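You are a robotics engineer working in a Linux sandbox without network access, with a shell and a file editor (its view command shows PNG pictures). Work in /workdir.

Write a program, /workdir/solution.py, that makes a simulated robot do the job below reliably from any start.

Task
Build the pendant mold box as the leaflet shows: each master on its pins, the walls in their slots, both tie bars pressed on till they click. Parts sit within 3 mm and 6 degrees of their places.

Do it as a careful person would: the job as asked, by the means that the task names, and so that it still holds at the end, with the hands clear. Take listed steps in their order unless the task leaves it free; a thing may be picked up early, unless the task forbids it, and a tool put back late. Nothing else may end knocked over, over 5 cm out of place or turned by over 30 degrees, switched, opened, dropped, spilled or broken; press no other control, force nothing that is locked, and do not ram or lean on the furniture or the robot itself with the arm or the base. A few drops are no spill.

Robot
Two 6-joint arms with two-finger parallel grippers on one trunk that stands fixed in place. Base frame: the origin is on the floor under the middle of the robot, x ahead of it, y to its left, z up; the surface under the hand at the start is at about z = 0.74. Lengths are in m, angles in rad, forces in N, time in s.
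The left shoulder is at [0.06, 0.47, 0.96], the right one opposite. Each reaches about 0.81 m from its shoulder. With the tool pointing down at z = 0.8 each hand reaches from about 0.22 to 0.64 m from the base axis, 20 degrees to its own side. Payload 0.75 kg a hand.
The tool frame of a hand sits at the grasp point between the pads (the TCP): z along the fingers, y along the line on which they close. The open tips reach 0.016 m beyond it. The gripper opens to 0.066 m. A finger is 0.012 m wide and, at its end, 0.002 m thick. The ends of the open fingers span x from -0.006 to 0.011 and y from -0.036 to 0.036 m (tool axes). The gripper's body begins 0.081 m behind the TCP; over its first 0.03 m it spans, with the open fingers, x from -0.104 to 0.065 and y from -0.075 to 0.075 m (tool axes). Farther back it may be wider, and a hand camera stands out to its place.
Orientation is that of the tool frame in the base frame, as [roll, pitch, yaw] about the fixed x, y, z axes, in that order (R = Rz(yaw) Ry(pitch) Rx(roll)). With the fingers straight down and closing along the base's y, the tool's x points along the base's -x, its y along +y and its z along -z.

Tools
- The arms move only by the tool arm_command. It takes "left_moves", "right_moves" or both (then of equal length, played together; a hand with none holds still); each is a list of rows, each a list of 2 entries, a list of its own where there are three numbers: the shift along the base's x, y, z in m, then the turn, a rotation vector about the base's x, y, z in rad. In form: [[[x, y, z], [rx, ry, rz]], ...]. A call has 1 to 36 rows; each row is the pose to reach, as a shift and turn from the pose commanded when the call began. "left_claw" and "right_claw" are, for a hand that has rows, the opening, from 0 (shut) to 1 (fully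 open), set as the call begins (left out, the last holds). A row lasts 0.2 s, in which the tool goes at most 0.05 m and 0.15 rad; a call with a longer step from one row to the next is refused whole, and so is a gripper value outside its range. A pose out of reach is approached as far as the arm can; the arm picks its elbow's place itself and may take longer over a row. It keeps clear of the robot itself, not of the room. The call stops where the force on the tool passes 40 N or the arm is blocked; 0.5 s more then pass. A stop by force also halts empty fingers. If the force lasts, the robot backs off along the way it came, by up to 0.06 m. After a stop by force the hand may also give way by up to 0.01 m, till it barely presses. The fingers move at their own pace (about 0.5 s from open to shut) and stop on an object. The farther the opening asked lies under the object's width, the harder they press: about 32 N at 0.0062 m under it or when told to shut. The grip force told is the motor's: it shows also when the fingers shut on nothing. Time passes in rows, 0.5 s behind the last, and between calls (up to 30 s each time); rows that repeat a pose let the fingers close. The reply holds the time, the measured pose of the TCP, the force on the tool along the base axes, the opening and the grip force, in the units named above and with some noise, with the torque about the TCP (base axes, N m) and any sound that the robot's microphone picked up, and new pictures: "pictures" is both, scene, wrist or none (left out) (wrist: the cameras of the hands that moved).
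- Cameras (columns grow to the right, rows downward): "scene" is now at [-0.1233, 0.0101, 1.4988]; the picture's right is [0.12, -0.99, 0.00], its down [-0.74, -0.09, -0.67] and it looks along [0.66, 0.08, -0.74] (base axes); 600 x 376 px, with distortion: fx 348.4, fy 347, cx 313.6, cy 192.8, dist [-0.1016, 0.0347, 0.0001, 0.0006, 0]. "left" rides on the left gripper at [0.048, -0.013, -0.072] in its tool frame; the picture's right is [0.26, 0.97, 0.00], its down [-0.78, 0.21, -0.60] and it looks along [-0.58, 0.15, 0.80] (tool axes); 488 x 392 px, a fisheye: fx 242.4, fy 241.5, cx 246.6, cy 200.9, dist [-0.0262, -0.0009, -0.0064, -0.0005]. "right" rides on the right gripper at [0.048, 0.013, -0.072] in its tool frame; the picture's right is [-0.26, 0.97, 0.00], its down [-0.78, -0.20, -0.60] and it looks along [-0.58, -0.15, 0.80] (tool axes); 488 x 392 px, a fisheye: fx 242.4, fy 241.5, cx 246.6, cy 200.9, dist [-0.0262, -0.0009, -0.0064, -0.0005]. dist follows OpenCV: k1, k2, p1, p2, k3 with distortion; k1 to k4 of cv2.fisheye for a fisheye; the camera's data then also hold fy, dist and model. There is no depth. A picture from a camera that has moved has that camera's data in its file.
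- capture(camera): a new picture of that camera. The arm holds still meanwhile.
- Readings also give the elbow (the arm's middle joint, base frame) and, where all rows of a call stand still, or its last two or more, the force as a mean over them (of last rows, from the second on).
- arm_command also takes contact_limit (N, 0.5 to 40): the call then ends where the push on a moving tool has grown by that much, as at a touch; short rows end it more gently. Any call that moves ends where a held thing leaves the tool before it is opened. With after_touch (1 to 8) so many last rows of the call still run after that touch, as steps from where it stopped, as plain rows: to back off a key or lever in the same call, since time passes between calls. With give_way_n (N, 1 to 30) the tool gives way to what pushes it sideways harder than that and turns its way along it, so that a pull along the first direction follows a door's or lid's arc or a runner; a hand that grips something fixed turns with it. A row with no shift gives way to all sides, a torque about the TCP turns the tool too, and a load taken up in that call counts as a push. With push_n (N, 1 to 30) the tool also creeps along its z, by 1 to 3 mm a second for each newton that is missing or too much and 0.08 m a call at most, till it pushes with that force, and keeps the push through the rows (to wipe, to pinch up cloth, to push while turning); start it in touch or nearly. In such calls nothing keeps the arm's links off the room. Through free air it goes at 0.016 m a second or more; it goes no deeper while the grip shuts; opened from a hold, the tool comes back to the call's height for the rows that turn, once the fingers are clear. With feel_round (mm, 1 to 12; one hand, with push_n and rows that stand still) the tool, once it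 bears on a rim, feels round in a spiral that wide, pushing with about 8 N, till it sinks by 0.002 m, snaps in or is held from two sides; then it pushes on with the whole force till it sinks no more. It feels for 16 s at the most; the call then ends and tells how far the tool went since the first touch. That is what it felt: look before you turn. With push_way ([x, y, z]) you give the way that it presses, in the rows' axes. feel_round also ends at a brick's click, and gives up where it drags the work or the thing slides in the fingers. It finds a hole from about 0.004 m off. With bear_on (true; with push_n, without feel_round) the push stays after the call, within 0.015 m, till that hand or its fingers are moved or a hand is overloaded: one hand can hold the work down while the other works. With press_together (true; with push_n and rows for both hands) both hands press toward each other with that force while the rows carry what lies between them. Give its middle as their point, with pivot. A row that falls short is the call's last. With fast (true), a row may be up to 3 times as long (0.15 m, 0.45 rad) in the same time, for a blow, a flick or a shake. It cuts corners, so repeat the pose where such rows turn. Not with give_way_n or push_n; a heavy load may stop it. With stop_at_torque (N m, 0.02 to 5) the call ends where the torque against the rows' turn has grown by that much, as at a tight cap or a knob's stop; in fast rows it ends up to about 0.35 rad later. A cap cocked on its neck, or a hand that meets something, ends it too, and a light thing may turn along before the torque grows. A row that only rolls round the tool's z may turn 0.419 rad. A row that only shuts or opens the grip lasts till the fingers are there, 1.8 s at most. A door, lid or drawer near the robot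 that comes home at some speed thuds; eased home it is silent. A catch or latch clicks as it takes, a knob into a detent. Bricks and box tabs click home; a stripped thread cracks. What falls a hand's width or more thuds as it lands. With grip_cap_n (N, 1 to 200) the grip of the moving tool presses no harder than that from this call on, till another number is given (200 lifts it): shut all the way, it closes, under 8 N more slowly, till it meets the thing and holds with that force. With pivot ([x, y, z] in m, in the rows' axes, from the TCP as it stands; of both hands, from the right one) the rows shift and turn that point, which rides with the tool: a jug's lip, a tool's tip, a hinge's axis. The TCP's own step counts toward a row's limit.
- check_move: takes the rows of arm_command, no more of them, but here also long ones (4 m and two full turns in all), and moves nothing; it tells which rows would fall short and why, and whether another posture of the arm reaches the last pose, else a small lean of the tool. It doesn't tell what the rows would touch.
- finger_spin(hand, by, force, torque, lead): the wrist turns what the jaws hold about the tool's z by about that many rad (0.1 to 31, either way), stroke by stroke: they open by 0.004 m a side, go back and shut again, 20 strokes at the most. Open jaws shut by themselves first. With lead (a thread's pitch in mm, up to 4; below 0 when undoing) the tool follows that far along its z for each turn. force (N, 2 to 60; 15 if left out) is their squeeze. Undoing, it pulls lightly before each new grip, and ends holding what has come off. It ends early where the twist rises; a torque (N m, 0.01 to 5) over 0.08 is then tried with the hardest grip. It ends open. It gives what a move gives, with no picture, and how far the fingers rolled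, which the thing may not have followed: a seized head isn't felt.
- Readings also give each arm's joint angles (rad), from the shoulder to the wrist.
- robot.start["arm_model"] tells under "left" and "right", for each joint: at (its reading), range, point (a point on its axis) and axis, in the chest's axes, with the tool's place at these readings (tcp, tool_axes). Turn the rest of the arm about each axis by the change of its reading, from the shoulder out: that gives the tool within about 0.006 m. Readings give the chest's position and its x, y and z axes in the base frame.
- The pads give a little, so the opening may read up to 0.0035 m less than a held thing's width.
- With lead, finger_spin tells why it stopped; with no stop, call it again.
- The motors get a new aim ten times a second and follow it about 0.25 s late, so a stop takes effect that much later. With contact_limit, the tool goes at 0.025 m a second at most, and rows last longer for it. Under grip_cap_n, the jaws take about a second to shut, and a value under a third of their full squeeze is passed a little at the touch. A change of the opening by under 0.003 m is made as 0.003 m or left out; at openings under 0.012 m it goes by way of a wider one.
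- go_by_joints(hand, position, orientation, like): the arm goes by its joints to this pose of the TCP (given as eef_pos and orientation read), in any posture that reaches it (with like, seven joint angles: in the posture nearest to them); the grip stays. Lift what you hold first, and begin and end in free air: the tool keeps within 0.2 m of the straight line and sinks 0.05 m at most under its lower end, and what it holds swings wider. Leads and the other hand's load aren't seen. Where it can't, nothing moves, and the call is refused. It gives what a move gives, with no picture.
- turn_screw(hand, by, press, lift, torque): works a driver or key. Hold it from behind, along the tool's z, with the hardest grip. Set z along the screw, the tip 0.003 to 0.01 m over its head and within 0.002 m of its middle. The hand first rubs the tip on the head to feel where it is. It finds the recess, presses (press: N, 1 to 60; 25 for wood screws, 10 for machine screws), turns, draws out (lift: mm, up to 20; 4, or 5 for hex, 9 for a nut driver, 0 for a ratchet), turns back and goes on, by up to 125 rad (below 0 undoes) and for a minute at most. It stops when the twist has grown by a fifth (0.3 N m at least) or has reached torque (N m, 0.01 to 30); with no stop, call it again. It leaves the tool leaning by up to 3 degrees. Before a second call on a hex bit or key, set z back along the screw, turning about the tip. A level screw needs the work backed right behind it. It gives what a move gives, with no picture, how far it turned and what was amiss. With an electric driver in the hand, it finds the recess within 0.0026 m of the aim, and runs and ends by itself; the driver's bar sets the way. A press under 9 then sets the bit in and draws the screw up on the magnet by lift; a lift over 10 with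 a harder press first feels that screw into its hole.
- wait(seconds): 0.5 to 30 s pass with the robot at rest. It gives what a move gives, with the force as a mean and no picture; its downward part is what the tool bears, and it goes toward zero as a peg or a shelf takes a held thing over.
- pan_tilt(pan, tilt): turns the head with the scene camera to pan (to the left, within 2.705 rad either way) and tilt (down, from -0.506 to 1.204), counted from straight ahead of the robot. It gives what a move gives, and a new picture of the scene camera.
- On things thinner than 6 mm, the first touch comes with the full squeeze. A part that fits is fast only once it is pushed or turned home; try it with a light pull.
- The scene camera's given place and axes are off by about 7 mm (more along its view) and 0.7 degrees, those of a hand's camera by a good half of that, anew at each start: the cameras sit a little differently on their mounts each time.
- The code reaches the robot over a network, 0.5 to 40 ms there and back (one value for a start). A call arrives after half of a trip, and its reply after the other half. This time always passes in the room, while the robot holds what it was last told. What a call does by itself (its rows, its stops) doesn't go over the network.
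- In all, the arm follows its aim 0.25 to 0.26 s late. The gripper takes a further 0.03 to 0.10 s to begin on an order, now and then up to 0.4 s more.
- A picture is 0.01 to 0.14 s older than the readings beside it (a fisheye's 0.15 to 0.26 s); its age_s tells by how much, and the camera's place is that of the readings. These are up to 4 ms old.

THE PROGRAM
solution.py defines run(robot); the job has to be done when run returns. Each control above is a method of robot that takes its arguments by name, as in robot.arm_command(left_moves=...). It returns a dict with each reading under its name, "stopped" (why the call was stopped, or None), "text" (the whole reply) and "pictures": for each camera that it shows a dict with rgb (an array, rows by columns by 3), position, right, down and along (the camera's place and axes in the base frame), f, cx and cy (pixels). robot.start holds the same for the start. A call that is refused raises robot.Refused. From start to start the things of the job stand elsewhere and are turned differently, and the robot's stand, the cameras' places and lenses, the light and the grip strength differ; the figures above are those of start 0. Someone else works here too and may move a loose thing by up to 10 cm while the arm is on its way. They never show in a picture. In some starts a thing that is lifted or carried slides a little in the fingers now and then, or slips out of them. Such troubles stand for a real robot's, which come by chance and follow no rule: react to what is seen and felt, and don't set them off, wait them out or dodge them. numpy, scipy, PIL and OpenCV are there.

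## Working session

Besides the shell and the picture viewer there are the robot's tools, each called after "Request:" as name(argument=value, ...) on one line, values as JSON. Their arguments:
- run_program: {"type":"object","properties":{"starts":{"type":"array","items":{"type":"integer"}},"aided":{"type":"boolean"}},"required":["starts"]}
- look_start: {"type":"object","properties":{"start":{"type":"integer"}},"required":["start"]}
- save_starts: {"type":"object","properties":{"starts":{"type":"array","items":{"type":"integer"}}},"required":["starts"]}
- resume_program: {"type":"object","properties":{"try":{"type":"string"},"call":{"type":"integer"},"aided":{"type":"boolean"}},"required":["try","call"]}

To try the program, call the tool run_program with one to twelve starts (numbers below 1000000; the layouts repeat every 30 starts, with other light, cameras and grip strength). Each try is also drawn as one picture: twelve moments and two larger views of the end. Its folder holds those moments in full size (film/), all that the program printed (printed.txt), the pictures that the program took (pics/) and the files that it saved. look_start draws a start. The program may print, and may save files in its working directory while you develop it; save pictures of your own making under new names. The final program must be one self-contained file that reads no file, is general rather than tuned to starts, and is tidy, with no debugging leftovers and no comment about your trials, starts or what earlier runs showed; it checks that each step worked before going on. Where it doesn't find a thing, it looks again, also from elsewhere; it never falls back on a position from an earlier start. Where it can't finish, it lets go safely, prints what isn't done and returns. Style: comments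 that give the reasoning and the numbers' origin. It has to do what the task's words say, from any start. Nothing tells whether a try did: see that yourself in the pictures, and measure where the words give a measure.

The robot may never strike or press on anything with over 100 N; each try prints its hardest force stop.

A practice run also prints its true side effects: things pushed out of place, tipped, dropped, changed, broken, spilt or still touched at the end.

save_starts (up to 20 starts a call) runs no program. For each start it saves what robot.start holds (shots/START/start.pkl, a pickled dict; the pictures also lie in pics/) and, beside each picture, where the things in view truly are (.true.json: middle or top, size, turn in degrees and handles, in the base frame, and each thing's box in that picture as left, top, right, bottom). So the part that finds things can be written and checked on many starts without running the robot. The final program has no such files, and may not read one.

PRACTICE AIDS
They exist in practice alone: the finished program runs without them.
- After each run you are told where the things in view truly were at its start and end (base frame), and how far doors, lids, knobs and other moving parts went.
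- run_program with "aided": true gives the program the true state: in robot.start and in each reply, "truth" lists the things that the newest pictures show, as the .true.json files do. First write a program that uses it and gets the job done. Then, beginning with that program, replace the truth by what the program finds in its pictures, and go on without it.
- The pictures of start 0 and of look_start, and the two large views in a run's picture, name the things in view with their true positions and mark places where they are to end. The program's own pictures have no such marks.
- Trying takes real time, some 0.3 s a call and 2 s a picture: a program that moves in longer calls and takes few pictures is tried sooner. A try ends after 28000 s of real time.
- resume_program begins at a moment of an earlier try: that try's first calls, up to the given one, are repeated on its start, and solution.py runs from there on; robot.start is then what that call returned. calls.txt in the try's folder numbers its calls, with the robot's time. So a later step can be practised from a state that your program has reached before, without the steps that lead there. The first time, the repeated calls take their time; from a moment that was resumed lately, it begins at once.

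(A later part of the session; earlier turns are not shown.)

```bash
cd /workdir && cat src/0_head.py src/1_models.py src/1b_parts.py
```

```text
"""Builds the pendant mold box: four masters, two long walls, two short walls, two tie bars.

The arms' readings are off by millimetres and degrees while the fits leave half a
millimetre, so every part is set by sight: a hand camera sees the held part and the
base in one picture, edge models give both poses, and the arm closes the difference.
Lengths are in metres, angles in radians; a pose is a 4 x 4 matrix.
"""
import copy
import itertools
import re

import cv2
import numpy as np
from scipy import fft
from scipy.ndimage import gaussian_filter1d
from scipy.spatial import ConvexHull
from scipy.spatial.transform import Rotation

MM = 1e-3
DEG = np.pi / 180
TABLE = 0.74
HANDS = ("left", "right")


class Trouble(Exception):
    """A step did not work out; the caller looks again and retries."""


# ---------------------------------------------------------------- poses

def pose(rot=None, pos=(0, 0, 0)):
    T = np.eye(4)
    if rot is not None:
        T[:3, :3] = rot
    T[:3, 3] = pos
    return T


def shift(x=0.0, y=0.0, z=0.0):
    return pose(pos=(x, y, z))


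def turn(axis, angle):
    """Rotation about the x, y or z axis (0, 1, 2)."""
    T = np.eye(4)
    i, j = (axis + 1) % 3, (axis + 2) % 3
    T[i, i] = T[j, j] = np.cos(angle)
    T[j, i] = np.sin(angle)
    T[i, j] = -T[j, i]
    return T


def flat(x, y, z, yaw):
    return shift(x, y, z) @ turn(2, yaw)


def inv(T):
    return pose(T[:3, :3].T, -T[:3, :3].T @ T[:3, 3])


def apply(T, points):
    return np.asarray(points) @ T[:3, :3].T + T[:3, 3]


def from_vector(v):
    return pose(Rotation.from_rotvec(v[3:]).as_matrix(), v[:3])


def to_vector(T):
    return np.r_[T[:3, 3], Rotation.from_matrix(T[:3, :3]).as_rotvec()]


def change(A, B):
    """Shift and turn from pose A to pose B, along the outer frame's axes."""
    return np.r_[B[:3, 3] - A[:3, 3], to_vector(B @ inv(A))[3:]]


def nudged(T, v):
    return pose(from_vector(v)[:3, :3] @ T[:3, :3], T[:3, 3] + v[:3])


def yaw_of(T):
    return np.arctan2(T[1, 0], T[0, 0])


def wrap(angle):
    return (angle + np.pi) % (2 * np.pi) - np.pi


def norm(v):
    return np.linalg.norm(v, axis=-1)


def unit(v):
    return v / (norm(v)[..., None] + 1e-12)


def spread(mm, deg):
    """Information matrix of a pose known to so many mm and degrees along each axis."""
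    sigma = np.r_[np.broadcast_to(mm, 3) * MM, np.broadcast_to(deg, 3) * DEG]
    return np.diag(sigma ** -2.0)


def grid(*axes):
    return np.stack(np.meshgrid(*axes, indexing="ij"), -1).reshape(-1, len(axes))


def span(half, step):
    n = int(round(half / step))
    return np.arange(-n, n + 1) * step


DOWN = turn(1, np.pi)  # fingers straight down, closing along y


def hand_pose(x, y, z, heading, pitch=0.0, roll=0.0):
    """Fingers down; the hand camera looks toward the heading, and a negative pitch swings the fingers that way."""
    return flat(x, y, z, heading) @ DOWN @ turn(1, pitch) @ turn(0, roll)


# ---------------------------------------------------------------- shapes

UP = np.array([0.0, 0.0, 1.0])
ANY, DARK, LINE = range(3)  # kinds of edge: any change of colour, darker inside, a drawn line


class Edges:
    """Points on a model's edges, each with its direction, outward direction, kind and weight.

    A point shows only from the side that its face looks to.
    """

    def __init__(self, point, along, out, face=UP, kind=ANY, weight=1.0):
        self.point = np.asarray(point, float)
        self.along, self.out, self.face = (np.broadcast_to(v, self.point.shape) for v in (along, out, face))
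        self.kind, self.weight = (np.broadcast_to(v, len(self.point)) for v in (kind, weight))

    def fields(self):
        return self.point, self.along, self.out, self.face, self.kind, self.weight

    def __len__(self):
        return len(self.point)

    def __getitem__(self, which):
        return Edges(*(v[which] for v in self.fields()))

    def moved(self, T):
        turned = (v @ T[:3, :3].T for v in (self.along, self.out, self.face))
        return Edges(apply(T, self.point), *turned, self.kind, self.weight)


def join(edges):
    return Edges(*(np.concatenate(v) for v in zip(*(e.fields() for e in edges))))


def segment(a, b, out, face=UP, kind=ANY, weight=1.0, step=1.5 * MM, skip=1.0 * MM):
    """A straight edge, without its very ends."""
    a, b = np.asarray(a, float), np.asarray(b, float)
    length = norm(b - a)
    t = np.linspace(skip, length - skip, max(2, int(length / step)))
    return Edges(a + t[:, None] * unit(b - a), unit(b - a), out, face, kind, weight)


def contour(outline, z, kind=ANY, weight=1.0, step=1.2 * MM, foot=False):
    """A closed level curve (counter-clockwise), without its corners; a foot shows only from outside."""
    ring = np.vstack([outline, outline[:1]])
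    arc = np.r_[0, np.cumsum(norm(np.diff(ring, axis=0)))]
    t = np.linspace(0, arc[-1], max(12, int(arc[-1] / step)), endpoint=False)

    def at(s):
        return np.stack([np.interp(s % arc[-1], arc, ring[:, k]) for k in (0, 1)] + [np.full(len(s), z)], 1)

    ahead, behind = unit(at(t + 0.7 * MM) - at(t)), unit(at(t) - at(t - 0.7 * MM))
    along = unit(ahead + behind)
    out = np.cross(along, UP)
    return Edges(at(t), along, out, out if foot else UP, kind, weight)[(ahead * behind).sum(1) > 0.85]


def circle(x, y, radius, n=48):
    t = np.linspace(0, 2 * np.pi, n, endpoint=False)
    return np.c_[x + radius * np.cos(t), y + radius * np.sin(t)]


def rectangle(half_x, half_y):
    return np.array([[-1, -1], [1, -1], [1, 1], [-1, 1]]) * [half_x, half_y]


def grown(outline, by, pixel=0.05 * MM):
    """The outline moved outward by so much."""
    half = int((np.abs(outline).max() + 3 * MM) / pixel)
    image = np.ones((2 * half, 2 * half), np.uint8)
    cv2.fillPoly(image, [np.round((outline / pixel + half) * 16).astype(np.int32)], 0, shift=4)
    near = cv2.distanceTransform(image, cv2.DIST_L2, cv2.DIST_MASK_PRECISE) <= by / pixel
    ring = cv2.findContours(near.astype(np.uint8), cv2.RETR_EXTERNAL, cv2.CHAIN_APPROX_NONE)[0][0][::-1, 0]
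    return (gaussian_filter1d(ring.astype(float), 4, axis=0, mode="wrap")[::4] - half) * pixel


class Solid:
    """The convex hull of some points."""

    def __init__(self, points):
        self.points = np.asarray(points, float)
        self.planes = np.unique(ConvexHull(self.points).equations.round(6), axis=0)

    def distance(self, X):
        """Signed distance of points from the surface (too small off the corners)."""
        return (X @ self.planes[:, :3].T + self.planes[:, 3]).max(-1)

    def hides(self, eye, X, margin):
        """Which of the points lie behind the solid, grown by margin."""
        outside = self.planes[:, :3] @ eye + self.planes[:, 3] - margin
        closing = (eye - X) @ self.planes[:, :3].T
        t = outside / np.where(np.abs(closing) < 1e-9, 1e-9, closing)
        enter, leave = np.where(closing >= 0, t, 0).max(1), np.where(closing < 0, t, 1).min(1)
        return enter < np.minimum(leave, 1)


def prism(outline, bottom, top):
    outline = cv2.approxPolyDP(cv2.convexHull(np.float32(outline)), 0.3 * MM, True)[:, 0]
    return Solid(np.vstack([np.c_[outline, np.full(len(outline), z)] for z in (bottom, top)]))


def heart_outline():
    """The usual heart curve, 38 mm wide, tip toward -y."""
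    t = np.linspace(2 * np.pi, 0, 120, endpoint=False)
    y = 13 * np.cos(t) - 5 * np.cos(2 * t) - 2 * np.cos(3 * t) - np.cos(4 * t)
    return np.c_[16 * np.sin(t) ** 3, y - (y.max() + y.min()) / 2] * 38 / 32 * MM


def flower_outline(hub=10.0, petal=7.9):
    """Six round petals, two of them on the x axis."""
    t = np.linspace(0, 2 * np.pi, 120, endpoint=False)
    a = (t + np.pi / 6) % (np.pi / 3) - np.pi / 6
    r = hub * np.cos(a) + np.sqrt(petal ** 2 - (hub * np.sin(a)) ** 2)
    return np.c_[r * np.cos(t), r * np.sin(t)] * MM


def teardrop_outline(radius=14.5, length=40.0):
    """A circle and its tangents to the tip, which points toward +y."""
    a = np.arccos(radius / (length - radius))
    t = np.linspace(np.pi / 2 + a, 2.5 * np.pi - a, 60)
    return np.vstack([np.c_[radius * np.cos(t), radius * np.sin(t) + radius - length / 2], [0, length / 2]]) * MM


# ---------------------------------------------------------------- the things of the job
# Outer sizes are the parts' own; the finer measures come from close pictures. Each model has its
# origin under its middle; the base has it on top of its plate.

PLATE = 16 * MM
POST_TOP, PEG_TOP, PIN_TOP = 44.3 * MM, 56 * MM, 7 * MM
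CORNERS = ((1, 1), (-1, 1), (-1, -1), (1, -1))


class Model:
    """What a kind of thing looks like: edges to fit, convex solids, hue (degrees) and like-looking turns.

    Its origin rests at the height `rest`; the finder goes by its edges that lie `level` above that.
    """

    def __init__(self, name, outline, height, edges, hue=None, turns=1, rest=TABLE, level=None, solids=None):
        self.name, self.outline, self.height, self.edges, self.hue = name, outline, height, edges, hue
        self.turns = np.arange(turns) * 2 * np.pi / turns
        self.rest, self.level = rest, height if level is None else level
        self.solids = solids or [prism(outline, 0, height)]
        self.radius = norm(outline).max()

    def yaws(self, step, ways=1):
        """Turns to try in a search, so far apart at the rim; the outline may look the same in several ways."""
        sector = 2 * np.pi / len(self.turns) / ways
        return np.linspace(0, sector, int(sector * self.radius / step) + 1, endpoint=False)


def pierced(name, outline, height, holes, bore, hue, turns):
    """A flat part with two holes, which are its clearest marks."""
    edges = [contour(outline, height), contour(outline, 0, weight=0.3, foot=True)]
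    edges += [contour(circle(x * MM, y * MM, bore / 2), height, DARK, 1.5, 0.8 * MM) for x, y in holes]
    model = Model(name, outline, height, join(edges), hue, turns)
    model.holes = np.array(holes) * MM
    return model


def uprights(half_x, half_y, bottom, top, weight):
    """The four upright edges of a box; each shows if one of its faces does."""
    return join([segment((sx * half_x, sy * half_y, bottom), (sx * half_x, sy * half_y, top), unit(np.array(
        [sx, sy, 0.0])), face, weight=weight, step=3 * MM) for sx, sy in CORNERS for face in ((sx, 0, 0), (0, sy, 0))])


def wall(name, length):
    """Its short ends have more points for their length: they alone tell where it is lengthwise."""
    x, y, height = length / 2, 2.5 * MM, 45 * MM
    edges = [uprights(x, y, 0, height, 1.0)]
    for s in (1, -1):
        edges += [segment((-x, s * y, height), (x, s * y, height), (0, s, 0), step=3 * MM),
                  segment((-x, s * y, 0), (x, s * y, 0), (0, s, 0), (0, s, 0), weight=0.5, step=4 * MM),
                  segment((s * x, -y, height), (s * x, y, height), (s, 0, 0), weight=1.5, step=0.6 * MM),
                  segment((s * x, -y, 0), (s * x, y, 0), -UP, (s, 0, 0), weight=1.5, step=0.6 * MM)]
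    return Model(name, rectangle(x, y), height, join(edges), 203, 2)


def fallen(model):
    """A wall or bar that lies on its side; `upright` holds the two ways to see it as standing."""
    half_x, half_y = model.outline.max(0)
    outline, height = rectangle(half_x, model.height / 2), 2 * half_y
    edges = join([contour(outline, height), contour(outline, 0, weight=0.3, foot=True)])
    other = Model("fallen " + model.name, outline, height, edges, model.hue, 2)
    other.upright = np.array([shift(z=half_y) @ turn(0, s * np.pi / 2) @ shift(z=-model.height / 2) for s in (1, -1)])
    return other


def top_edges(model, edges):
    """The edges that the finder goes by."""
    return edges[(np.abs(edges.point[:, 2] - model.level) < 0.1 * MM) & (edges.kind != LINE)]


def close_up(model):
    """The edges to go by in the hand. So near, the bevels of long edges pass for distance: ends and holes count most."""
    point, along, out, face, kind, weight = model.edges.fields()
    if model in MASTERS:
        return model.edges
    telling = (np.abs(along[:, 1]) > 0.9) | (kind == DARK)
    return Edges(point, along, out, face, kind, weight * np.where(telling, 1, 0.2))


def leaflet_model(half=0.21, back=0.145, height=0.265, depth=0.193):
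    """A board that leans back on a prop; its origin is the middle of its foot."""
    corners = np.array([(-half, 0, 0), (half, 0, 0), (half, back, height), (-half, back, height)])
    face = unit(np.array([0, -height, back]))
    edges = [segment(a, b, np.cross(unit(b - a), face), face, step=8 * MM)
             for a, b in zip(corners, np.roll(corners, -1, 0))]
    wedge = Solid(np.vstack([corners, corners[:2] + (0, depth, 0)]))
    return Model("leaflet", rectangle(half, depth / 2) + (0, depth / 2), height, join(edges), level=0, solids=[wedge])


HEART = pierced("heart master", heart_outline(), 11 * MM, [(-8, 7.1), (8, 7.1)], 4 * MM, 350, 1)
FLOWER = pierced("flower master", flower_outline(), 11 * MM, [(-11, 0), (11, 0)], 4 * MM, 50, 2)
TEARDROP = pierced("teardrop master", teardrop_outline(), 11 * MM, [(0, 8.1), (0, -11)], 4 * MM, 278, 1)
DISC = pierced("disc master", circle(0, 0, 17 * MM), 11 * MM, [(0, -7), (0, 7)], 4 * MM, 143, 2)
BAR = pierced("tie bar", rectangle(68 * MM, 11 * MM), 14 * MM, [(-58, 0), (58, 0)], 8 * MM, 30, 2)
LONG_WALL, SHORT_WALL = wall("long wall", 142 * MM), wall("short wall", 102 * MM)
MASTERS, WALLS = (FLOWER, HEART, DISC, TEARDROP), (LONG_WALL, SHORT_WALL)
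FALLEN = {model: fallen(model) for model in (*WALLS, BAR)}
LEAFLET = leaflet_model()
RACK_SEATS = [(model, shift(0, y * MM, 8 * MM)) for model, y in zip(WALLS * 2, (-75, -25, 25, 75))]
RAILS = [contour(rectangle(40 * MM, 3.9 * MM) + (0, seat[1, 3] + s * 7.25 * MM), 19 * MM, weight=0.6, step=3 * MM)
         for _, seat in RACK_SEATS for s in (1, -1)]
RACK = Model("rack", rectangle(40 * MM, 95 * MM), 19 * MM, join(RAILS), level=53 * MM)
# The robot's own platform overhangs the table's near edge.
PLATFORM_EDGE, PLATFORM_UNDERSIDE, PLATFORM_TOP = 0.175, 0.773, 0.833
PLATFORM = (prism(rectangle(0.3, 0.6), TABLE, PLATFORM_TOP), shift(x=PLATFORM_EDGE - 0.3))

# The places on the base, in the leaflet's order.
PLACES = [(model, flat(x * MM, y * MM, z * MM, yaw * DEG)) for model, x, y, z, yaw in (
    (FLOWER, 33, 24, 0, 0), (HEART, -33, 23, 0, 0), (DISC, 33, -24, 0, 0), (TEARDROP, -33, -23, 0, 0),
    (LONG_WALL, 0, 55, 0, 0), (LONG_WALL, 0, -55, 0, 0), (SHORT_WALL, 75, 0, 0, 90), (SHORT_WALL, -75, 0, 0, 90),
    (BAR, 78, 0, 45, 90), (BAR, -78, 0, 45, 90))]
PINS = [(prism(circle(*hole, 2 * MM, 8), 0, PIN_TOP), place) for model, place in PLACES[:4] for hole in model.holes]
POSTS = [shift(sx * 75 * MM, sy * 55 * MM) for sx, sy in CORNERS]


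def base_model():
    """A dark plate with the masters' outlines drawn on it, and four slotted posts with a peg each."""
    edges = [contour(grown(model.outline, 1.3 * MM), 0, LINE).moved(place) for model, place in PLACES[:4]]
    edges.append(contour(rectangle(94.3 * MM, 74.3 * MM), 0, step=2.5 * MM))
    a, b = 9.45 * MM, 3.2 * MM  # a post's top and its slots, as the bevels make them look
    top = np.array([(a, a), (-a, a), (-a, b), (-b, b), (-b, -b), (-a, -b), (-a, -a), (-b, -a), (-b, -b), (b, -b),
                    (b, -a), (a, -a)])
    solids = [prism(rectangle(95 * MM, 75 * MM), -PLATE, 0)]
    for post, (sx, sy) in zip(POSTS, CORNERS):
        edges.append(contour((top * (sx, sy))[::sx * sy], POST_TOP, weight=0.5).moved(post))
        edges.append(uprights(10 * MM, 10 * MM, 3 * MM, POST_TOP, 0.25).moved(post))
        solids.append(prism(rectangle(10 * MM, 10 * MM) + post[:2, 3], 0, POST_TOP))
        solids.append(prism(circle(sx * 78 * MM, sy * 58 * MM, 4 * MM, 8), POST_TOP, PEG_TOP))
    return Model("base", rectangle(95 * MM, 75 * MM), PEG_TOP, join(edges), rest=TABLE + PLATE, level=0,
                 solids=solids)


BASE = base_model()


# ---------------------------------------------------------------- the hand

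TIP = 16 * MM  # the fingertips lie so far beyond the TCP
PAD_X = 2 * MM  # the middle of the tips along the tool's x


def nominal_mount(hand):
    """The hand camera in the tool frame, as the data sheet has it."""
    s = 1 if hand == "left" else -1
    along, right = unit(np.array([-0.5763, s * 0.153, 0.8028])), np.array([s * 0.2568, 0.9664, 0])
    down = unit(np.cross(along, right))
    return pose(np.c_[np.cross(down, along), down, along], [0.048, -s * 0.013, -0.0723])


def finger_edges(gap):
    """Outline edges of the open fingers (mm, y outward from the tip), measured by stereo over their travel."""
    t = np.linspace(50, -50, 14) * DEG
    arc = np.c_[15.7 + 10.1 * np.cos(t), np.full(14, 26.5), -49.5 + 10.1 * np.sin(t)] * MM
    one = join([Edges(arc, np.c_[-np.sin(t), 0 * t, np.cos(t)], (0, 1, 0), kind=DARK)] + [
        segment(np.array(a) * MM, np.array(b) * MM, out, kind=DARK, step=2 * MM, skip=2 * MM) for a, b, out in (
            ((7, 0, 16.1), (-2.8, 0, 16.1), (0, -1, 0)), ((-4.5, 0.45, 11.3), (-24.7, 6.05, -44.6), (0, -1, 0)),
            ((7.5, 3.3, 13.5), (15.7, 20.8, -27.2), (1, 0, 0)))]).moved(shift(y=gap / 2))
    return join([one, one.moved(MIRROR)])


def finger_solids():
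    """Convex pieces of the finger on the +y side, when shut: blade, bump and carrier."""
    blade = [(7, 0, 16), (-3, 0, 16), (7, 2.3, 16), (-3, 2.3, 16), (18, 5, -38), (18, 25.4, -38),
             (-29, 7, -57), (-20, 26.5, -57), (18, 7, -57), (18, 26.5, -57)]
    bump = [(x, y, z) for x, z in circle(15.7, -49.5, 10.1, 12) for y in (5.5, 26.5)]
    carrier = [(x, y, z) for x in (-34, 18) for y in (6, 30) for z in (-57, -72)]
    return [Solid(np.array(points) * MM) for points in (blade, bump, carrier)]


FINGER = finger_solids()
MIRROR = np.diag([1.0, -1, 1, 1])


def fingers(T, gap):
    """Both fingers of a tool at T, as (solid, pose) pairs."""
    return [(solid, T @ side @ shift(y=gap / 2)) for side in (np.eye(4), MIRROR) for solid in FINGER]
```

```bash
cd /workdir && cat src/2_vision.py src/3_arm.py
```

```text
# ---------------------------------------------------------------- pictures and edge fitting

class Picture:
    """One picture with its lens; points are given in the camera's frame."""

    def __init__(self, data):
        self.rgb = np.ascontiguousarray(data["rgb"][..., :3])
        self.smooth = cv2.GaussianBlur(self.rgb.astype(np.float32), (0, 0), 0.6)
        self.focal = np.array([data["f"], data.get("fy", data["f"])])
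        self.centre = np.array([data["cx"], data["cy"]])
        self.dist = np.asarray(data["dist"], float)
        self.fisheye = data["model"] == "fisheye"
        u, _, v = np.linalg.svd(np.c_[data["right"], data["down"], data["along"]])
        self.pose = pose(u @ v, data["position"])
        self.blocked = np.zeros(self.rgb.shape[:2], np.uint8)
        if self.fisheye:  # the image circle ends about 60 degrees off the axis
            rows, cols = np.indices(self.blocked.shape)
            off = np.hypot(cols - self.centre[0], rows - self.centre[1]) / self.focal[0]
            self.blocked[off > 0.99] = 1
        self.blocked[:3] = self.blocked[-3:] = self.blocked[:, :3] = self.blocked[:, -3:] = 1
        self._tensor = None

    def project(self, X):
        k = self.dist
        if self.fisheye:
            r = np.hypot(X[..., 0], X[..., 1]) + 1e-12
            theta = np.minimum(np.arctan2(r, X[..., 2]), 1.4)
            t2 = theta * theta
            m = X[..., :2] * (theta * (1 + t2 * (k[0] + t2 * (k[1] + t2 * (k[2] + t2 * k[3])))) / r)[..., None]
        else:
            m = X[..., :2] / np.maximum(X[..., 2:], 1e-3)
            r2 = np.minimum((m * m).sum(-1, keepdims=True), 2.0)
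            m = m * (1 + r2 * (k[0] + r2 * (k[1] + r2 * k[4])))
        return m * self.focal + self.centre

    def free(self, uv):
        col = np.clip(np.round(uv[..., 0]), 0, self.blocked.shape[1] - 1).astype(int)
        row = np.clip(np.round(uv[..., 1]), 0, self.blocked.shape[0] - 1).astype(int)
        return self.blocked[row, col] == 0

    def tinted(self, hue):
        """A copy that shows only how much of this hue (degrees) there is."""
        other = copy.copy(self)
        tint = self.smooth @ np.float32(np.cos((hue - np.array([0, 120, 240])) * DEG))
        other.smooth, other._tensor = np.dstack([np.maximum(tint, 0)] * 2), None
        return other

    def without(self, solids):
        """A copy in which the outlines of these solids, given with their poses, are blanked out."""
        other = copy.copy(self)
        other.blocked = self.blocked.copy()
        for solid, T in solids:
            X = apply(T, solid.points)
            uv = self.project((X[:, None] + X).reshape(-1, 3))  # with the edges' middles, as the lens bends them
            cv2.polylines(other.blocked, [cv2.convexHull(np.int32(uv.round()))], True, 1, 5)
        return other

    def tensor(self):
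        """Colour structure tensor (xx, xy, yy), which gives the edge strength in any direction."""
        if self._tensor is None:
            soft = cv2.GaussianBlur(self.smooth, (0, 0), 0.8)
            gx, gy = (cv2.Sobel(soft, cv2.CV_32F, a, 1 - a) / 8 for a in (1, 0))
            self._tensor = np.dstack([(gx * gx).sum(2), (gx * gy).sum(2), (gy * gy).sum(2)])
        return self._tensor


def sample(image, uv):
    """Bilinear look-up at uv (rows x columns x 2)."""
    return cv2.remap(image, uv.astype(np.float32), None, cv2.INTER_LINEAR, borderMode=cv2.BORDER_REPLICATE)


def hidden(X, screens, margin):
    """Which points (camera frame) lie behind one of the screens, given as (solid, pose) pairs."""
    result = np.zeros(len(X), bool)
    for solid, T in screens:
        back = inv(T)
        result |= solid.hides(back[:3, 3], apply(back, X), margin)
    return result


def visible_edges(picture, T, edges, solids, screens):
    """The edges of a model at T that neither its own solids (with poses in its frame) nor the screens hide."""
    X = apply(T, edges.point)
    keep = picture.free(picture.project(X)) & ((unit(X) * (edges.face @ T[:3, :3].T)).sum(1) < -0.04)
    edges, X = edges[keep], X[keep]
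    return edges[~hidden(X, [(solid, T @ S) for solid, S in solids], -0.6 * MM) & ~hidden(X, screens, 1.2 * MM)]


def project_edges(picture, T, edges):
    """Places of the edge points in the picture, outward normals there, and pixels per metre along them."""
    X = apply(T, edges.point)
    uv = picture.project(X)
    along = unit(picture.project(X + 1e-4 * edges.along @ T[:3, :3].T) - uv)
    normal = np.c_[-along[:, 1], along[:, 0]]
    gain = ((picture.project(X + 1e-4 * edges.out @ T[:3, :3].T) - uv) * normal).sum(1) * 1e4
    return uv, normal * np.where(gain < 0, -1, 1)[:, None], np.abs(gain)


def measure_edges(picture, uv, normal, gain, kind, reach):
    """Looks along each normal for its edge or drawn line; gives offsets in pixels and which were found."""
    # The filter for a drawn line (2 mm wide) follows its size in the picture.
    step = np.where(kind == LINE, np.clip(gain * 0.3 * MM, 0.45, 1.0), 0.5)
    half = int(reach / 0.45) + 7
    s = step[:, None] * np.arange(-half, half + 1)
    profile = sample(picture.smooth, uv[:, None] + normal[:, None] * s[..., None])
    slope = gaussian_filter1d(profile, 1.2, axis=1, order=1) * 2
    rise = slope.sum(2) / np.sqrt(3)
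    vivid = gaussian_filter1d(profile.mean(2) + 0.5 * np.ptp(profile, axis=2), 1.3, axis=1)
    flanks = np.roll(vivid, 5, 1), np.roll(vivid, -5, 1)
    line = np.where(vivid > np.maximum(*flanks) + 3, vivid - (flanks[0] + flanks[1]) / 2, 0) / 2
    response = np.choose(kind[:, None], [norm(slope), rise, line])
    before, after = np.roll(response, 1, 1), np.roll(response, -1, 1)
    peak = (response >= before) & (response > after) & (response > 4.5) & (np.abs(s) <= reach)
    # A clear edge near the expected place beats a stronger one farther off.
    merit = np.where(peak, np.sqrt(np.clip(response, 0, 60)) * np.exp(-(s / reach) ** 2), 0)
    at = np.arange(len(uv)), merit.argmax(1)
    fine = 0.5 * (before[at] - after[at]) / (before[at] - 2 * response[at] + after[at] - 1e-9)
    return s[at] + step * np.clip(fine, -1, 1), peak[at]


class Fit:
    """A fitted pose (camera from model), its information matrix, and the share of the edges that agree.

    `share` goes by the edges' weights, `plain` by their number.
    """

    def __init__(self, T, info=0.0, share=0.0, plain=0.0):
        self.T, self.info, self.share, self.plain = T, info, share, plain


def fit_edges(picture, T, visible, prior, reaches=(5, 3, 2, 1.5), prior_pose=None):
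    """Robust Gauss-Newton fit of a pose; visible(T) gives the edges to use, prior is about prior_pose."""
    prior_pose = T if prior_pose is None else prior_pose
    for reach in reaches:
        edges = visible(T)
        if len(edges) < 8:
            return Fit(T)
        uv, normal, gain = project_edges(picture, T, edges)
        offset, found = measure_edges(picture, uv, normal, gain, edges.kind, reach)
        target = uv + normal * offset[:, None]
        scale = max(0.35, reach / 5)
        # Bright faces swell by about a quarter pixel; that is solved for too, or it would pass for nearness.
        swell = np.array([1.0, -1.0, 0.0])[edges.kind]
        for _ in range(4):
            X = apply(T, edges.point)
            uv = picture.project(X)
            J = np.stack([((picture.project(X + 1e-5 * T[:3, k]) - uv) * normal).sum(1) * 1e5 for k in range(3)], 1)
            J = np.c_[J, np.cross(edges.point, J)]
            error = ((target - uv) * normal).sum(1)
            # Neighbouring points err together, so each counts as if it were good to 0.6 pixels only.
            weight = found * edges.weight / (1 + (error / scale) ** 2) / 0.6 ** 2
            pull = weight * swell / (weight @ swell ** 2 + 0.25 ** -2)
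            weighted = J * weight[:, None] - np.outer(pull, (weight * swell) @ J)
            info = J.T @ weighted
            T = T @ from_vector(np.linalg.solve(
                info + prior, weighted.T @ error - prior @ to_vector(inv(prior_pose) @ T)))
    good = found & (np.abs(error) < np.maximum(0.8, 0.35 * MM * gain))  # bevels blur an edge by so much
    return Fit(T, info, np.average(good, weights=edges.weight), good.mean())


def search_edges(picture, T, edges, trials):
    """Scores trial offsets (x, y, z, yaw in the model's frame) by the edge strength under the model."""
    scores = []
    for part in np.array_split(trials, len(trials) // 1500 + 1):
        c, s = np.cos(part[:, 3:]), np.sin(part[:, 3:])

        def placed(P):
            X = np.stack([c * P[:, 0] - s * P[:, 1], s * P[:, 0] + c * P[:, 1], P[:, 2] + 0 * c], -1)
            return picture.project(apply(T, X + part[:, None, :3]))

        uv = placed(edges.point)
        d = unit(placed(edges.point + 1e-4 * edges.along) - uv)
        t = sample(picture.tensor(), uv)
        across = t[..., 0] * d[..., 1] ** 2 - 2 * t[..., 1] * d[..., 0] * d[..., 1] + t[..., 2] * d[..., 0] ** 2
        strength = np.sqrt(np.maximum(across, 0)) - np.sqrt(np.maximum(t[..., 0] + t[..., 2] - across, 0))
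        # Capped, so that many agreeing points count for more than a few strong ones.
        strength = np.where(picture.free(uv), np.clip(strength / 14, -0.3, 1), 0.2)
        scores.append(np.average(strength, axis=1, weights=edges.weight))
    return np.concatenate(scores)


def sweep(picture, T, edges, cover, count):
    """The best poses near T on a grid 1.5 pixels fine that takes in 2.5 standard deviations."""
    edges = edges[::len(edges) // 130 + 1]
    eye, radius = inv(T)[:3, 3], norm(edges.point[:, :2]).max()
    distance = norm(eye - edges.point.mean(0))
    ray = unit(eye - edges.point.mean(0))
    step = 1.5 * distance / picture.focal[0]
    # A change of height is tried along the line of sight, where it only changes the size.
    mix = np.array([[1, 0, ray[0], 0], [0, 1, ray[1], 0], [0, 0, ray[2], 0], [0, 0, 0, 1]])
    back = np.linalg.pinv(mix) @ np.eye(6)[[0, 1, 2, 5]]
    halves = 2.5 * np.sqrt(np.diag(back @ cover @ back.T))
    steps = step * np.array([1, 1, distance / radius, 1 / radius])
    steps *= max(np.prod(2 * halves / steps + 1) / 20000, 1) ** 0.25
    trials = grid(*map(span, halves, steps))
    scores = search_edges(picture, T, edges, trials @ mix.T)
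    for _ in range(count):
        best = trials[scores.argmax()]
        yield T @ flat(*mix @ best)
        scores[(np.abs(trials - best) / steps).max(1) < 1.5] = -1


def locate(picture, T, cover, edges, solids, screens, start=None, hue=None):
    """Fits a shape that is expected at T with this covariance; if it isn't right there, sweeps for it.

    A wide sweep goes by the shape's hue, as it would otherwise catch on the background.
    """
    def visible(at):
        return visible_edges(picture, at, edges, solids, screens)

    prior = np.linalg.inv(cover)
    fit = fit_edges(picture, T if start is None else start, visible, prior, prior_pose=T)
    if fit.share < 0.88 and len(visible(T)) >= 8:
        wide = hue is not None
        for guess in sweep(picture.tinted(hue) if wide else picture, T, visible(T), cover, 6 if wide else 3):
            fit = max(fit, fit_edges(picture, guess, visible, prior, (3, 2, 1.5, 1.5), T), key=lambda f: f.share)
            if fit.share > 0.88 or fit.share < 0.45 and not wide:  # settled, or nothing like it
                break
    return fit


def model_error(picture, T, model):
    """Covariance of what even a good fit is off by, from shadows, glare and bevels: a part of a pixel."""
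    distance = norm(T[:3, 3])
    pixel, ray = distance / picture.focal[0], T[:3, :3].T @ T[:3, 3] / distance
    cover = np.diag([0.1 * MM + 0.15 * pixel] * 3 + [0.1 * DEG + 0.4 * pixel / model.radius] * 3) ** 2
    cover[:3, :3] += np.outer(ray, ray) * (0.25 * distance * pixel / model.radius) ** 2
    return cover


def hue_fits(picture, T, model, screens):
    """Whether a part at T shows its hue. Glare turns level tops almost white, and then they can't tell."""
    ring = contour(model.outline, 0, step=4 * MM).point * 0.8
    X = apply(T, ring + (0, 0, model.height - 3 * MM if model in WALLS else model.height))
    uv = picture.project(X[~hidden(X, screens, 2 * MM)])
    uv = uv[picture.free(uv)]
    if len(uv) < 5:
        return True
    hue, saturation, value = cv2.cvtColor(sample(picture.smooth, uv[None]), cv2.COLOR_RGB2HSV)[0].T
    pale = saturation < (0.1 if model in FALLEN.values() else 0.22)  # a bare rectangle could be a piece of table
    grey = (saturation < 0.3) & (value < 150)
    return np.mean(((np.abs(wrap((hue - model.hue) * DEG)) < 40 * DEG) | pale) & ~grey) > 0.7


def likely_poses(picture, planes, edges, yaws, half, pixel):
    """Where level edges match best, in a box of this half size on any of some planes: scores and poses.

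    The picture is laid flat on each plane, at the edges' height. An edge is written as its strength
    times exp(2i * direction), so that one correlation for each yaw scores every place.
    """
    xs, ys = span(half[0], pixel), span(half[1], pixel)
    points, fields = grid(xs, ys, edges.point[:1, 2]).reshape(len(xs), len(ys), 3), []
    for plane in planes:
        uv = picture.project(apply(plane, points))
        gx, gy = np.gradient(cv2.GaussianBlur(sample(picture.smooth, uv), (0, 0), 0.8), axis=(0, 1))
        field = ((gx + 1j * gy) ** 2).sum(2)
        strength = np.sqrt(np.abs(field)) + 1e-6
        fields.append(field / strength ** 2 * np.minimum(strength / 12, 1) * picture.free(uv))
    shape = [fft.next_fast_len(n + int(norm(edges.point[:, :2]).max() / pixel)) for n in points.shape[:2]]
    spectra = fft.fft2(np.complex64(fields), shape)
    best, best_yaw = np.zeros((2, len(planes), len(xs), len(ys)), np.float32)
    for yaw in yaws:
        turned = edges.moved(turn(2, yaw))
        template = np.zeros(shape, np.complex64)
        np.add.at(template, tuple(np.round(turned.point[:, :2] / pixel).astype(int).T),
                  (turned.along[:, 1] - 1j * turned.along[:, 0]) ** 2 / len(edges))
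        score = fft.ifft2(spectra * fft.fft2(template).conj()).real[:, :len(xs), :len(ys)]
        best_yaw[score > best] = yaw
        best = np.maximum(best, score)
    peaks = np.argwhere((best == [cv2.dilate(layer, np.ones((11, 11))) for layer in best]) & (best > 0.25))
    return [(best[k, i, j], planes[k] @ flat(xs[i], ys[j], 0, best_yaw[k, i, j])) for k, i, j in peaks]


def slopes(steepest, step=15 * DEG):
    """Turns that tilt a level plane every way, about a step apart."""
    result = []
    for tilt in np.arange(0, steepest + step / 2, step):
        for way in np.linspace(0, 2 * np.pi, int(2 * np.pi * np.sin(tilt) / step) + 1, endpoint=False):
            result.append(turn(2, way) @ turn(1, tilt) @ turn(2, -way))
    return result
# ---------------------------------------------------------------- arm kinematics and motion
# Link sizes are those of robot.start["arm_model"]: the upper arm goes 0.3 m up and 0.06 m ahead,
# the forearm is 0.3 m long, and the TCP lies 0.2 m from the wrist.

SHOULDER = {"left": np.array([0.06, 0.47, 0.96]), "right": np.array([0.06, -0.47, 0.96])}
UPPER, CRANK, FORE, WRIST = np.hypot(0.3, 0.06), np.arctan2(0.06, 0.3), 0.3, 0.2
OPENING = 0.066
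TOUCH = np.zeros(3)  # as a force: a move that may meet something
CRUISE = 1.07  # height of the wrist at which the tips and a held wall clear the finished box by 2 cm


def forward(hand, q):
    return (shift(*SHOULDER[hand]) @ turn(2, q[0]) @ turn(1, q[1]) @ shift(0.06, 0, 0.3) @ turn(1, q[2])
            @ shift(z=FORE) @ turn(2, q[3]) @ turn(1, q[4]) @ turn(2, q[5]) @ shift(z=WRIST))


def inverse(hand, T):
    """Joint angles (elbow up) for one pose or an array of them; beyond reach the elbow comes out straight."""
    R = T[..., :3, :3]
    w = T[..., :3, 3] - WRIST * R[..., 2] - SHOULDER[hand]
    bend = np.arccos(np.clip((norm(w) ** 2 - UPPER ** 2 - FORE ** 2) / (2 * UPPER * FORE), -1, 1))
    swing = np.arctan2(w[..., 1], w[..., 0])
    slope = np.arctan2(norm(w[..., :2]), w[..., 2]) + np.arctan2(UPPER * np.sin(bend), FORE + UPPER * np.cos(bend))
    y = np.stack([-np.sin(swing), np.cos(swing), 0 * swing], -1)
    z = np.stack([np.cos(swing) * np.sin(slope), np.sin(swing) * np.sin(slope), np.cos(slope)], -1)
    W = np.stack([np.cross(y, z), y, z], -2) @ R
    return np.stack([swing, slope - bend - CRANK, bend + CRANK, np.arctan2(W[..., 1, 2], W[..., 0, 2]),
                     np.arccos(np.clip(W[..., 2, 2], -1, 1)), np.arctan2(W[..., 2, 1], -W[..., 2, 0])], -1)


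def jacobian(hand, q):
    return np.array([change(forward(hand, q), forward(hand, q + 1e-5 * v)) * 1e5 for v in np.eye(6)]).T


def slack(q):
    """How far (rad) a posture stays from the stretched arm and from the joints' ends."""
    return np.min([q[..., 2] - 0.42, 2 * (1.22 - q[..., 1]), 2.98 - np.abs(q[..., 5]), q[..., 4] - 0.3,
                   2.15 - q[..., 4], 1.5 - np.abs(q[..., 3])], axis=0)


def raised(tools):
    tools = np.array(tools)
    tools[..., 2, 3] = CRUISE + WRIST * tools[..., 2, 2]
    return tools


class Head:
    """The scene camera; its offset is a small move in its own frame."""

    name, held = "scene", None

    def __init__(self, offset, slots):
        self.offset, self.slots, self.pose = offset, slots, np.eye(4)

    def camera(self):
        return self.pose @ from_vector(self.offset)


class Arm:
    """Moves one arm to true poses, in spite of its soft joints.

    A joint comes to rest short of its command by its friction band, and the whole arm sags. Bands
    and sag are learnt from every free move and added to the next command. A move ends with the
    command in the middle of the bands, where the joints neither creep nor push.
    """

    # Joint steps below these (0.25 mm at the tool) are left out: the motors don't follow them.
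    LEAST = np.array([0.5, 0.5, 0.7, 1.2, 1.2, 2.0]) * 1e-3
    STIFFNESS = np.array([160, 240, 240, 40, 90, 30])  # N m / rad, from how the read torques grow in a push
    SCATTER = np.array([1.0, 1.0, 1.5, 4, 4, 3]) * 1e-3  # of one arrival, in m and rad

    def __init__(self, robot, name, offset, slots):
        self.robot, self.name = robot, name
        self.offset, self.slots = offset, slots  # true less read joint angles; the Map keeps them up to date
        self.mount, self.glances = nominal_mount(name), []
        self.held, self.leeway = None, None  # a Thing, and how well its seat in the hand is known
        self.q, self.travel, self.sounds, self.failures = None, 0.0, [], []
        self.sag, self.band = np.zeros(6), np.array([4.2, 10.5, 5.8, 2, 3, 5.4]) * 1e-3
        self.doubt = np.diag(np.r_[[6] * 3, [15] * 3, 0.3 * self.band / 1e-3] * 1e-3) ** 2
        self.read(robot.start)
        self.command = pose(DOWN[:3, :3], self.aim(self.q)[:3, 3])  # the hands start out pointing down

    def read(self, reply):
        R = Rotation.from_euler("xyz", reply[self.name + "_orientation"]).as_matrix()
        self.reading = pose(R, reply[self.name + "_eef_pos"])
        q = inverse(self.name, self.reading)
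        self.travel += 0 if self.q is None else norm(q - self.q)
        self.q, self.gap = q, reply[self.name + "_finger_gap"]
        self.force = np.array(reply[self.name + "_wrist_force"])

    def tool(self):
        return forward(self.name, self.q + self.offset)

    def camera(self):
        return self.tool() @ self.mount

    def above(self, T, more=0.0):
        """The pose at cruising height or more, drawn toward the shoulder if it would be out of reach there."""
        T = shift(z=more) @ raised(T)
        while inverse(self.name, T)[2] < 0.42:
            T = shift(*3 * MM * unit(SHOULDER[self.name][:2] - (T[:2, 3] - WRIST * T[:2, 2]))) @ T
        return T

    def calibrate(self, data):
        """Finds how the camera sits on the hand from the open fingers; a mean of pictures blurs the rest away."""
        self.glances.append(data["rgb"].astype(np.float32))
        picture, nominal = Picture(dict(data, rgb=np.mean(self.glances, 0))), nominal_mount(self.name)
        edges = finger_edges(self.gap).moved(inv(nominal))
        edges = edges[picture.free(picture.project(edges.point))]
        trials = grid(span(6 * MM, MM), span(6 * MM, MM), span(15 * MM, 1.5 * MM), [0])
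        start = flat(*trials[search_edges(picture, np.eye(4), edges[::2], trials).argmax()])
        fit = fit_edges(picture, start, lambda T: edges, spread([2.2, 2.2, 4.6], 0.4), prior_pose=np.eye(4))
        if fit.share > 0.5:
            self.mount = nominal @ inv(fit.T)

    def aim(self, q):
        """The command that holds these joint readings against gravity."""
        weight = np.array([0, 0.028 * norm(forward(self.name, q)[:2, 3] - SHOULDER[self.name][:2]),
                           0.04 * np.sin(q[1] + q[2]) - 0.03, 0, 0, 0])
        return nudged(forward(self.name, q - weight), -self.sag)

    def send(self, commands, **options):
        """Plays commanded poses, a call for each 30 rows; tells whether they all ran."""
        rows = []
        for A, B in zip([self.command] + commands, commands):
            step = change(A, B)
            count = 1 + int(max(norm(step[:3]) / 0.045, norm(step[3:]) / 0.14))  # the limits of one row
            rows += [nudged(A, step * (k + 1) / count) for k in range(count)]
        for first in range(0, len(rows), 30):
            part = rows[first:first + 30]
            moves = [change(self.command, T).reshape(2, 3).tolist() for T in part]
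            reply = self.robot.arm_command(**{self.name + "_moves": moves}, **options)
            self.read(reply)
            self.sounds += re.findall(r"\b(snap|click|pop)", " ".join(re.findall("heard: .*", reply["text"])))
            if reply["stopped"] or "as far as the arm can" in reply["text"]:
                self.command = self.reading  # the robot has done the same
                self.doubt[:6, :6] += np.diag(3 * self.SCATTER) ** 2
                return False
            self.command = part[-1]
        return True

    def path(self, start, end, step):
        """Joint angles on the way, slow at both ends.

        The wrist goes straight, so it stays within reach, and the hand turns about the upright the
        way round that its last joint allows, so that what it holds stays level.
        """
        A, B = (forward(self.name, q) @ shift(z=-WRIST) for q in (start, end))
        yaw = end[0] - start[0] - end[5] + start[5]
        rest = change(A, pose((turn(2, -yaw) @ B)[:3, :3], B[:3, 3]))
        count = int(np.ceil(1.25 * max(norm(rest[:3]) / step, abs(yaw + rest[5]) / 0.1, norm(rest[3:]) / 0.07, 0.1)))
        t = np.arange(1, count + 1) / count
        wrists = [nudged(nudged(A, s * rest), np.r_[0, 0, 0, 0, 0, s * yaw]) for s in t - np.sin(2 * np.pi * t) / 25]
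        return list(inverse(self.name, np.array(wrists) @ shift(z=WRIST)))

    def lead(self, q, force):
        """How far each joint's command has to lie ahead for the tool to push with this force, and not aside."""
        return force @ jacobian(self.name, q)[:3] / self.STIFFNESS

    def follow(self, targets, step=0.03, force=None, **options):
        """Goes through true tool poses, pushing with a force; with none it is free, and the arrival teaches the friction."""
        ends = [inverse(self.name, T) - self.offset for T in targets]
        if slack(np.array(ends)).min() < -0.15:
            raise Trouble("a pose is out of the %s arm's reach" % self.name)
        mark, way, commands = self.q, np.zeros(6), []
        for q in sum((self.path(a, b, step) for a, b in zip([self.q] + ends, ends)), []):
            moved = np.abs(q - mark) > self.LEAST
            way, mark = np.where(moved, np.sign(q - mark), way), np.where(moved, q, mark)
            commands.append(self.aim(q + self.band * way + (0 if force is None else self.lead(q, force))))
        self.doubt[:6, :6] += np.diag(2 * self.SCATTER) ** 2 * min(norm(ends[-1] - self.q) + 0.02, 1)
        done = self.send(commands + [commands[-1]] * 2 + [self.aim(ends[-1])] * (force is None), **options)
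        if done and force is None:
            self.learn(ends[-1], way)
        return done

    def learn(self, q, way):
        """One Kalman step on the sag and the bands, from how the arrival missed."""
        wanted, J = forward(self.name, q), jacobian(self.name, q)
        H, idle = np.c_[np.eye(6), -J * way], J * self.band * (way == 0)
        gain = self.doubt @ H.T @ np.linalg.inv(H @ self.doubt @ H.T + np.diag(self.SCATTER ** 2) + idle @ idle.T)
        step = gain @ change(wanted, self.reading)
        self.sag, self.band = self.sag + step[:6], np.clip(self.band + step[6:], 0, 0.03)
        self.doubt -= gain @ H @ self.doubt

    def miss(self, target):
        """Distance from a pose, with turns counted at 50 mm."""
        error = change(self.tool(), target)
        return np.hypot(norm(error[:3]), 0.05 * norm(error[3:]))

    def move(self, *targets, step=0.03, within=4 * MM, **options):
        """A free move, touched up till it ends close enough."""
        for _ in range(4):
            if not self.follow(targets, step, **options):
                raise Trouble("the %s arm was stopped on its way" % self.name)
            if self.miss(targets[-1]) < within:
                break
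            targets = targets[-1:]

    def clicked(self):
        """Whether the last sound was that of a catch taking, not of one letting go."""
        return bool(self.sounds) and self.sounds[-1] != "pop"

    def press(self, most):
        """Pushes down harder and harder, and straight by the force readings, till it clicks; then eases off."""
        q, start, force = self.q, self.reading[2, 3], np.zeros(3)
        for _ in range(9):
            force -= np.clip((0, 0, most + 3) - self.force, -6, 6) * (0.5, 0.5, 1)
            if not self.send([self.aim(q + self.lead(q, force))] * 3) or self.clicked() or self.force[2] > most:
                break
            trace("press", self)
            if start - self.reading[2, 3] > 9 * MM:
                break  # the tips have slid off
        self.send([self.aim(self.q)] * 2)

    def claw(self, gap):
        return {self.name + "_claw": float(np.clip(gap / OPENING, 0, 1))}

    def grip(self, gap):
        self.send([self.command] * 4, **self.claw(gap))
```

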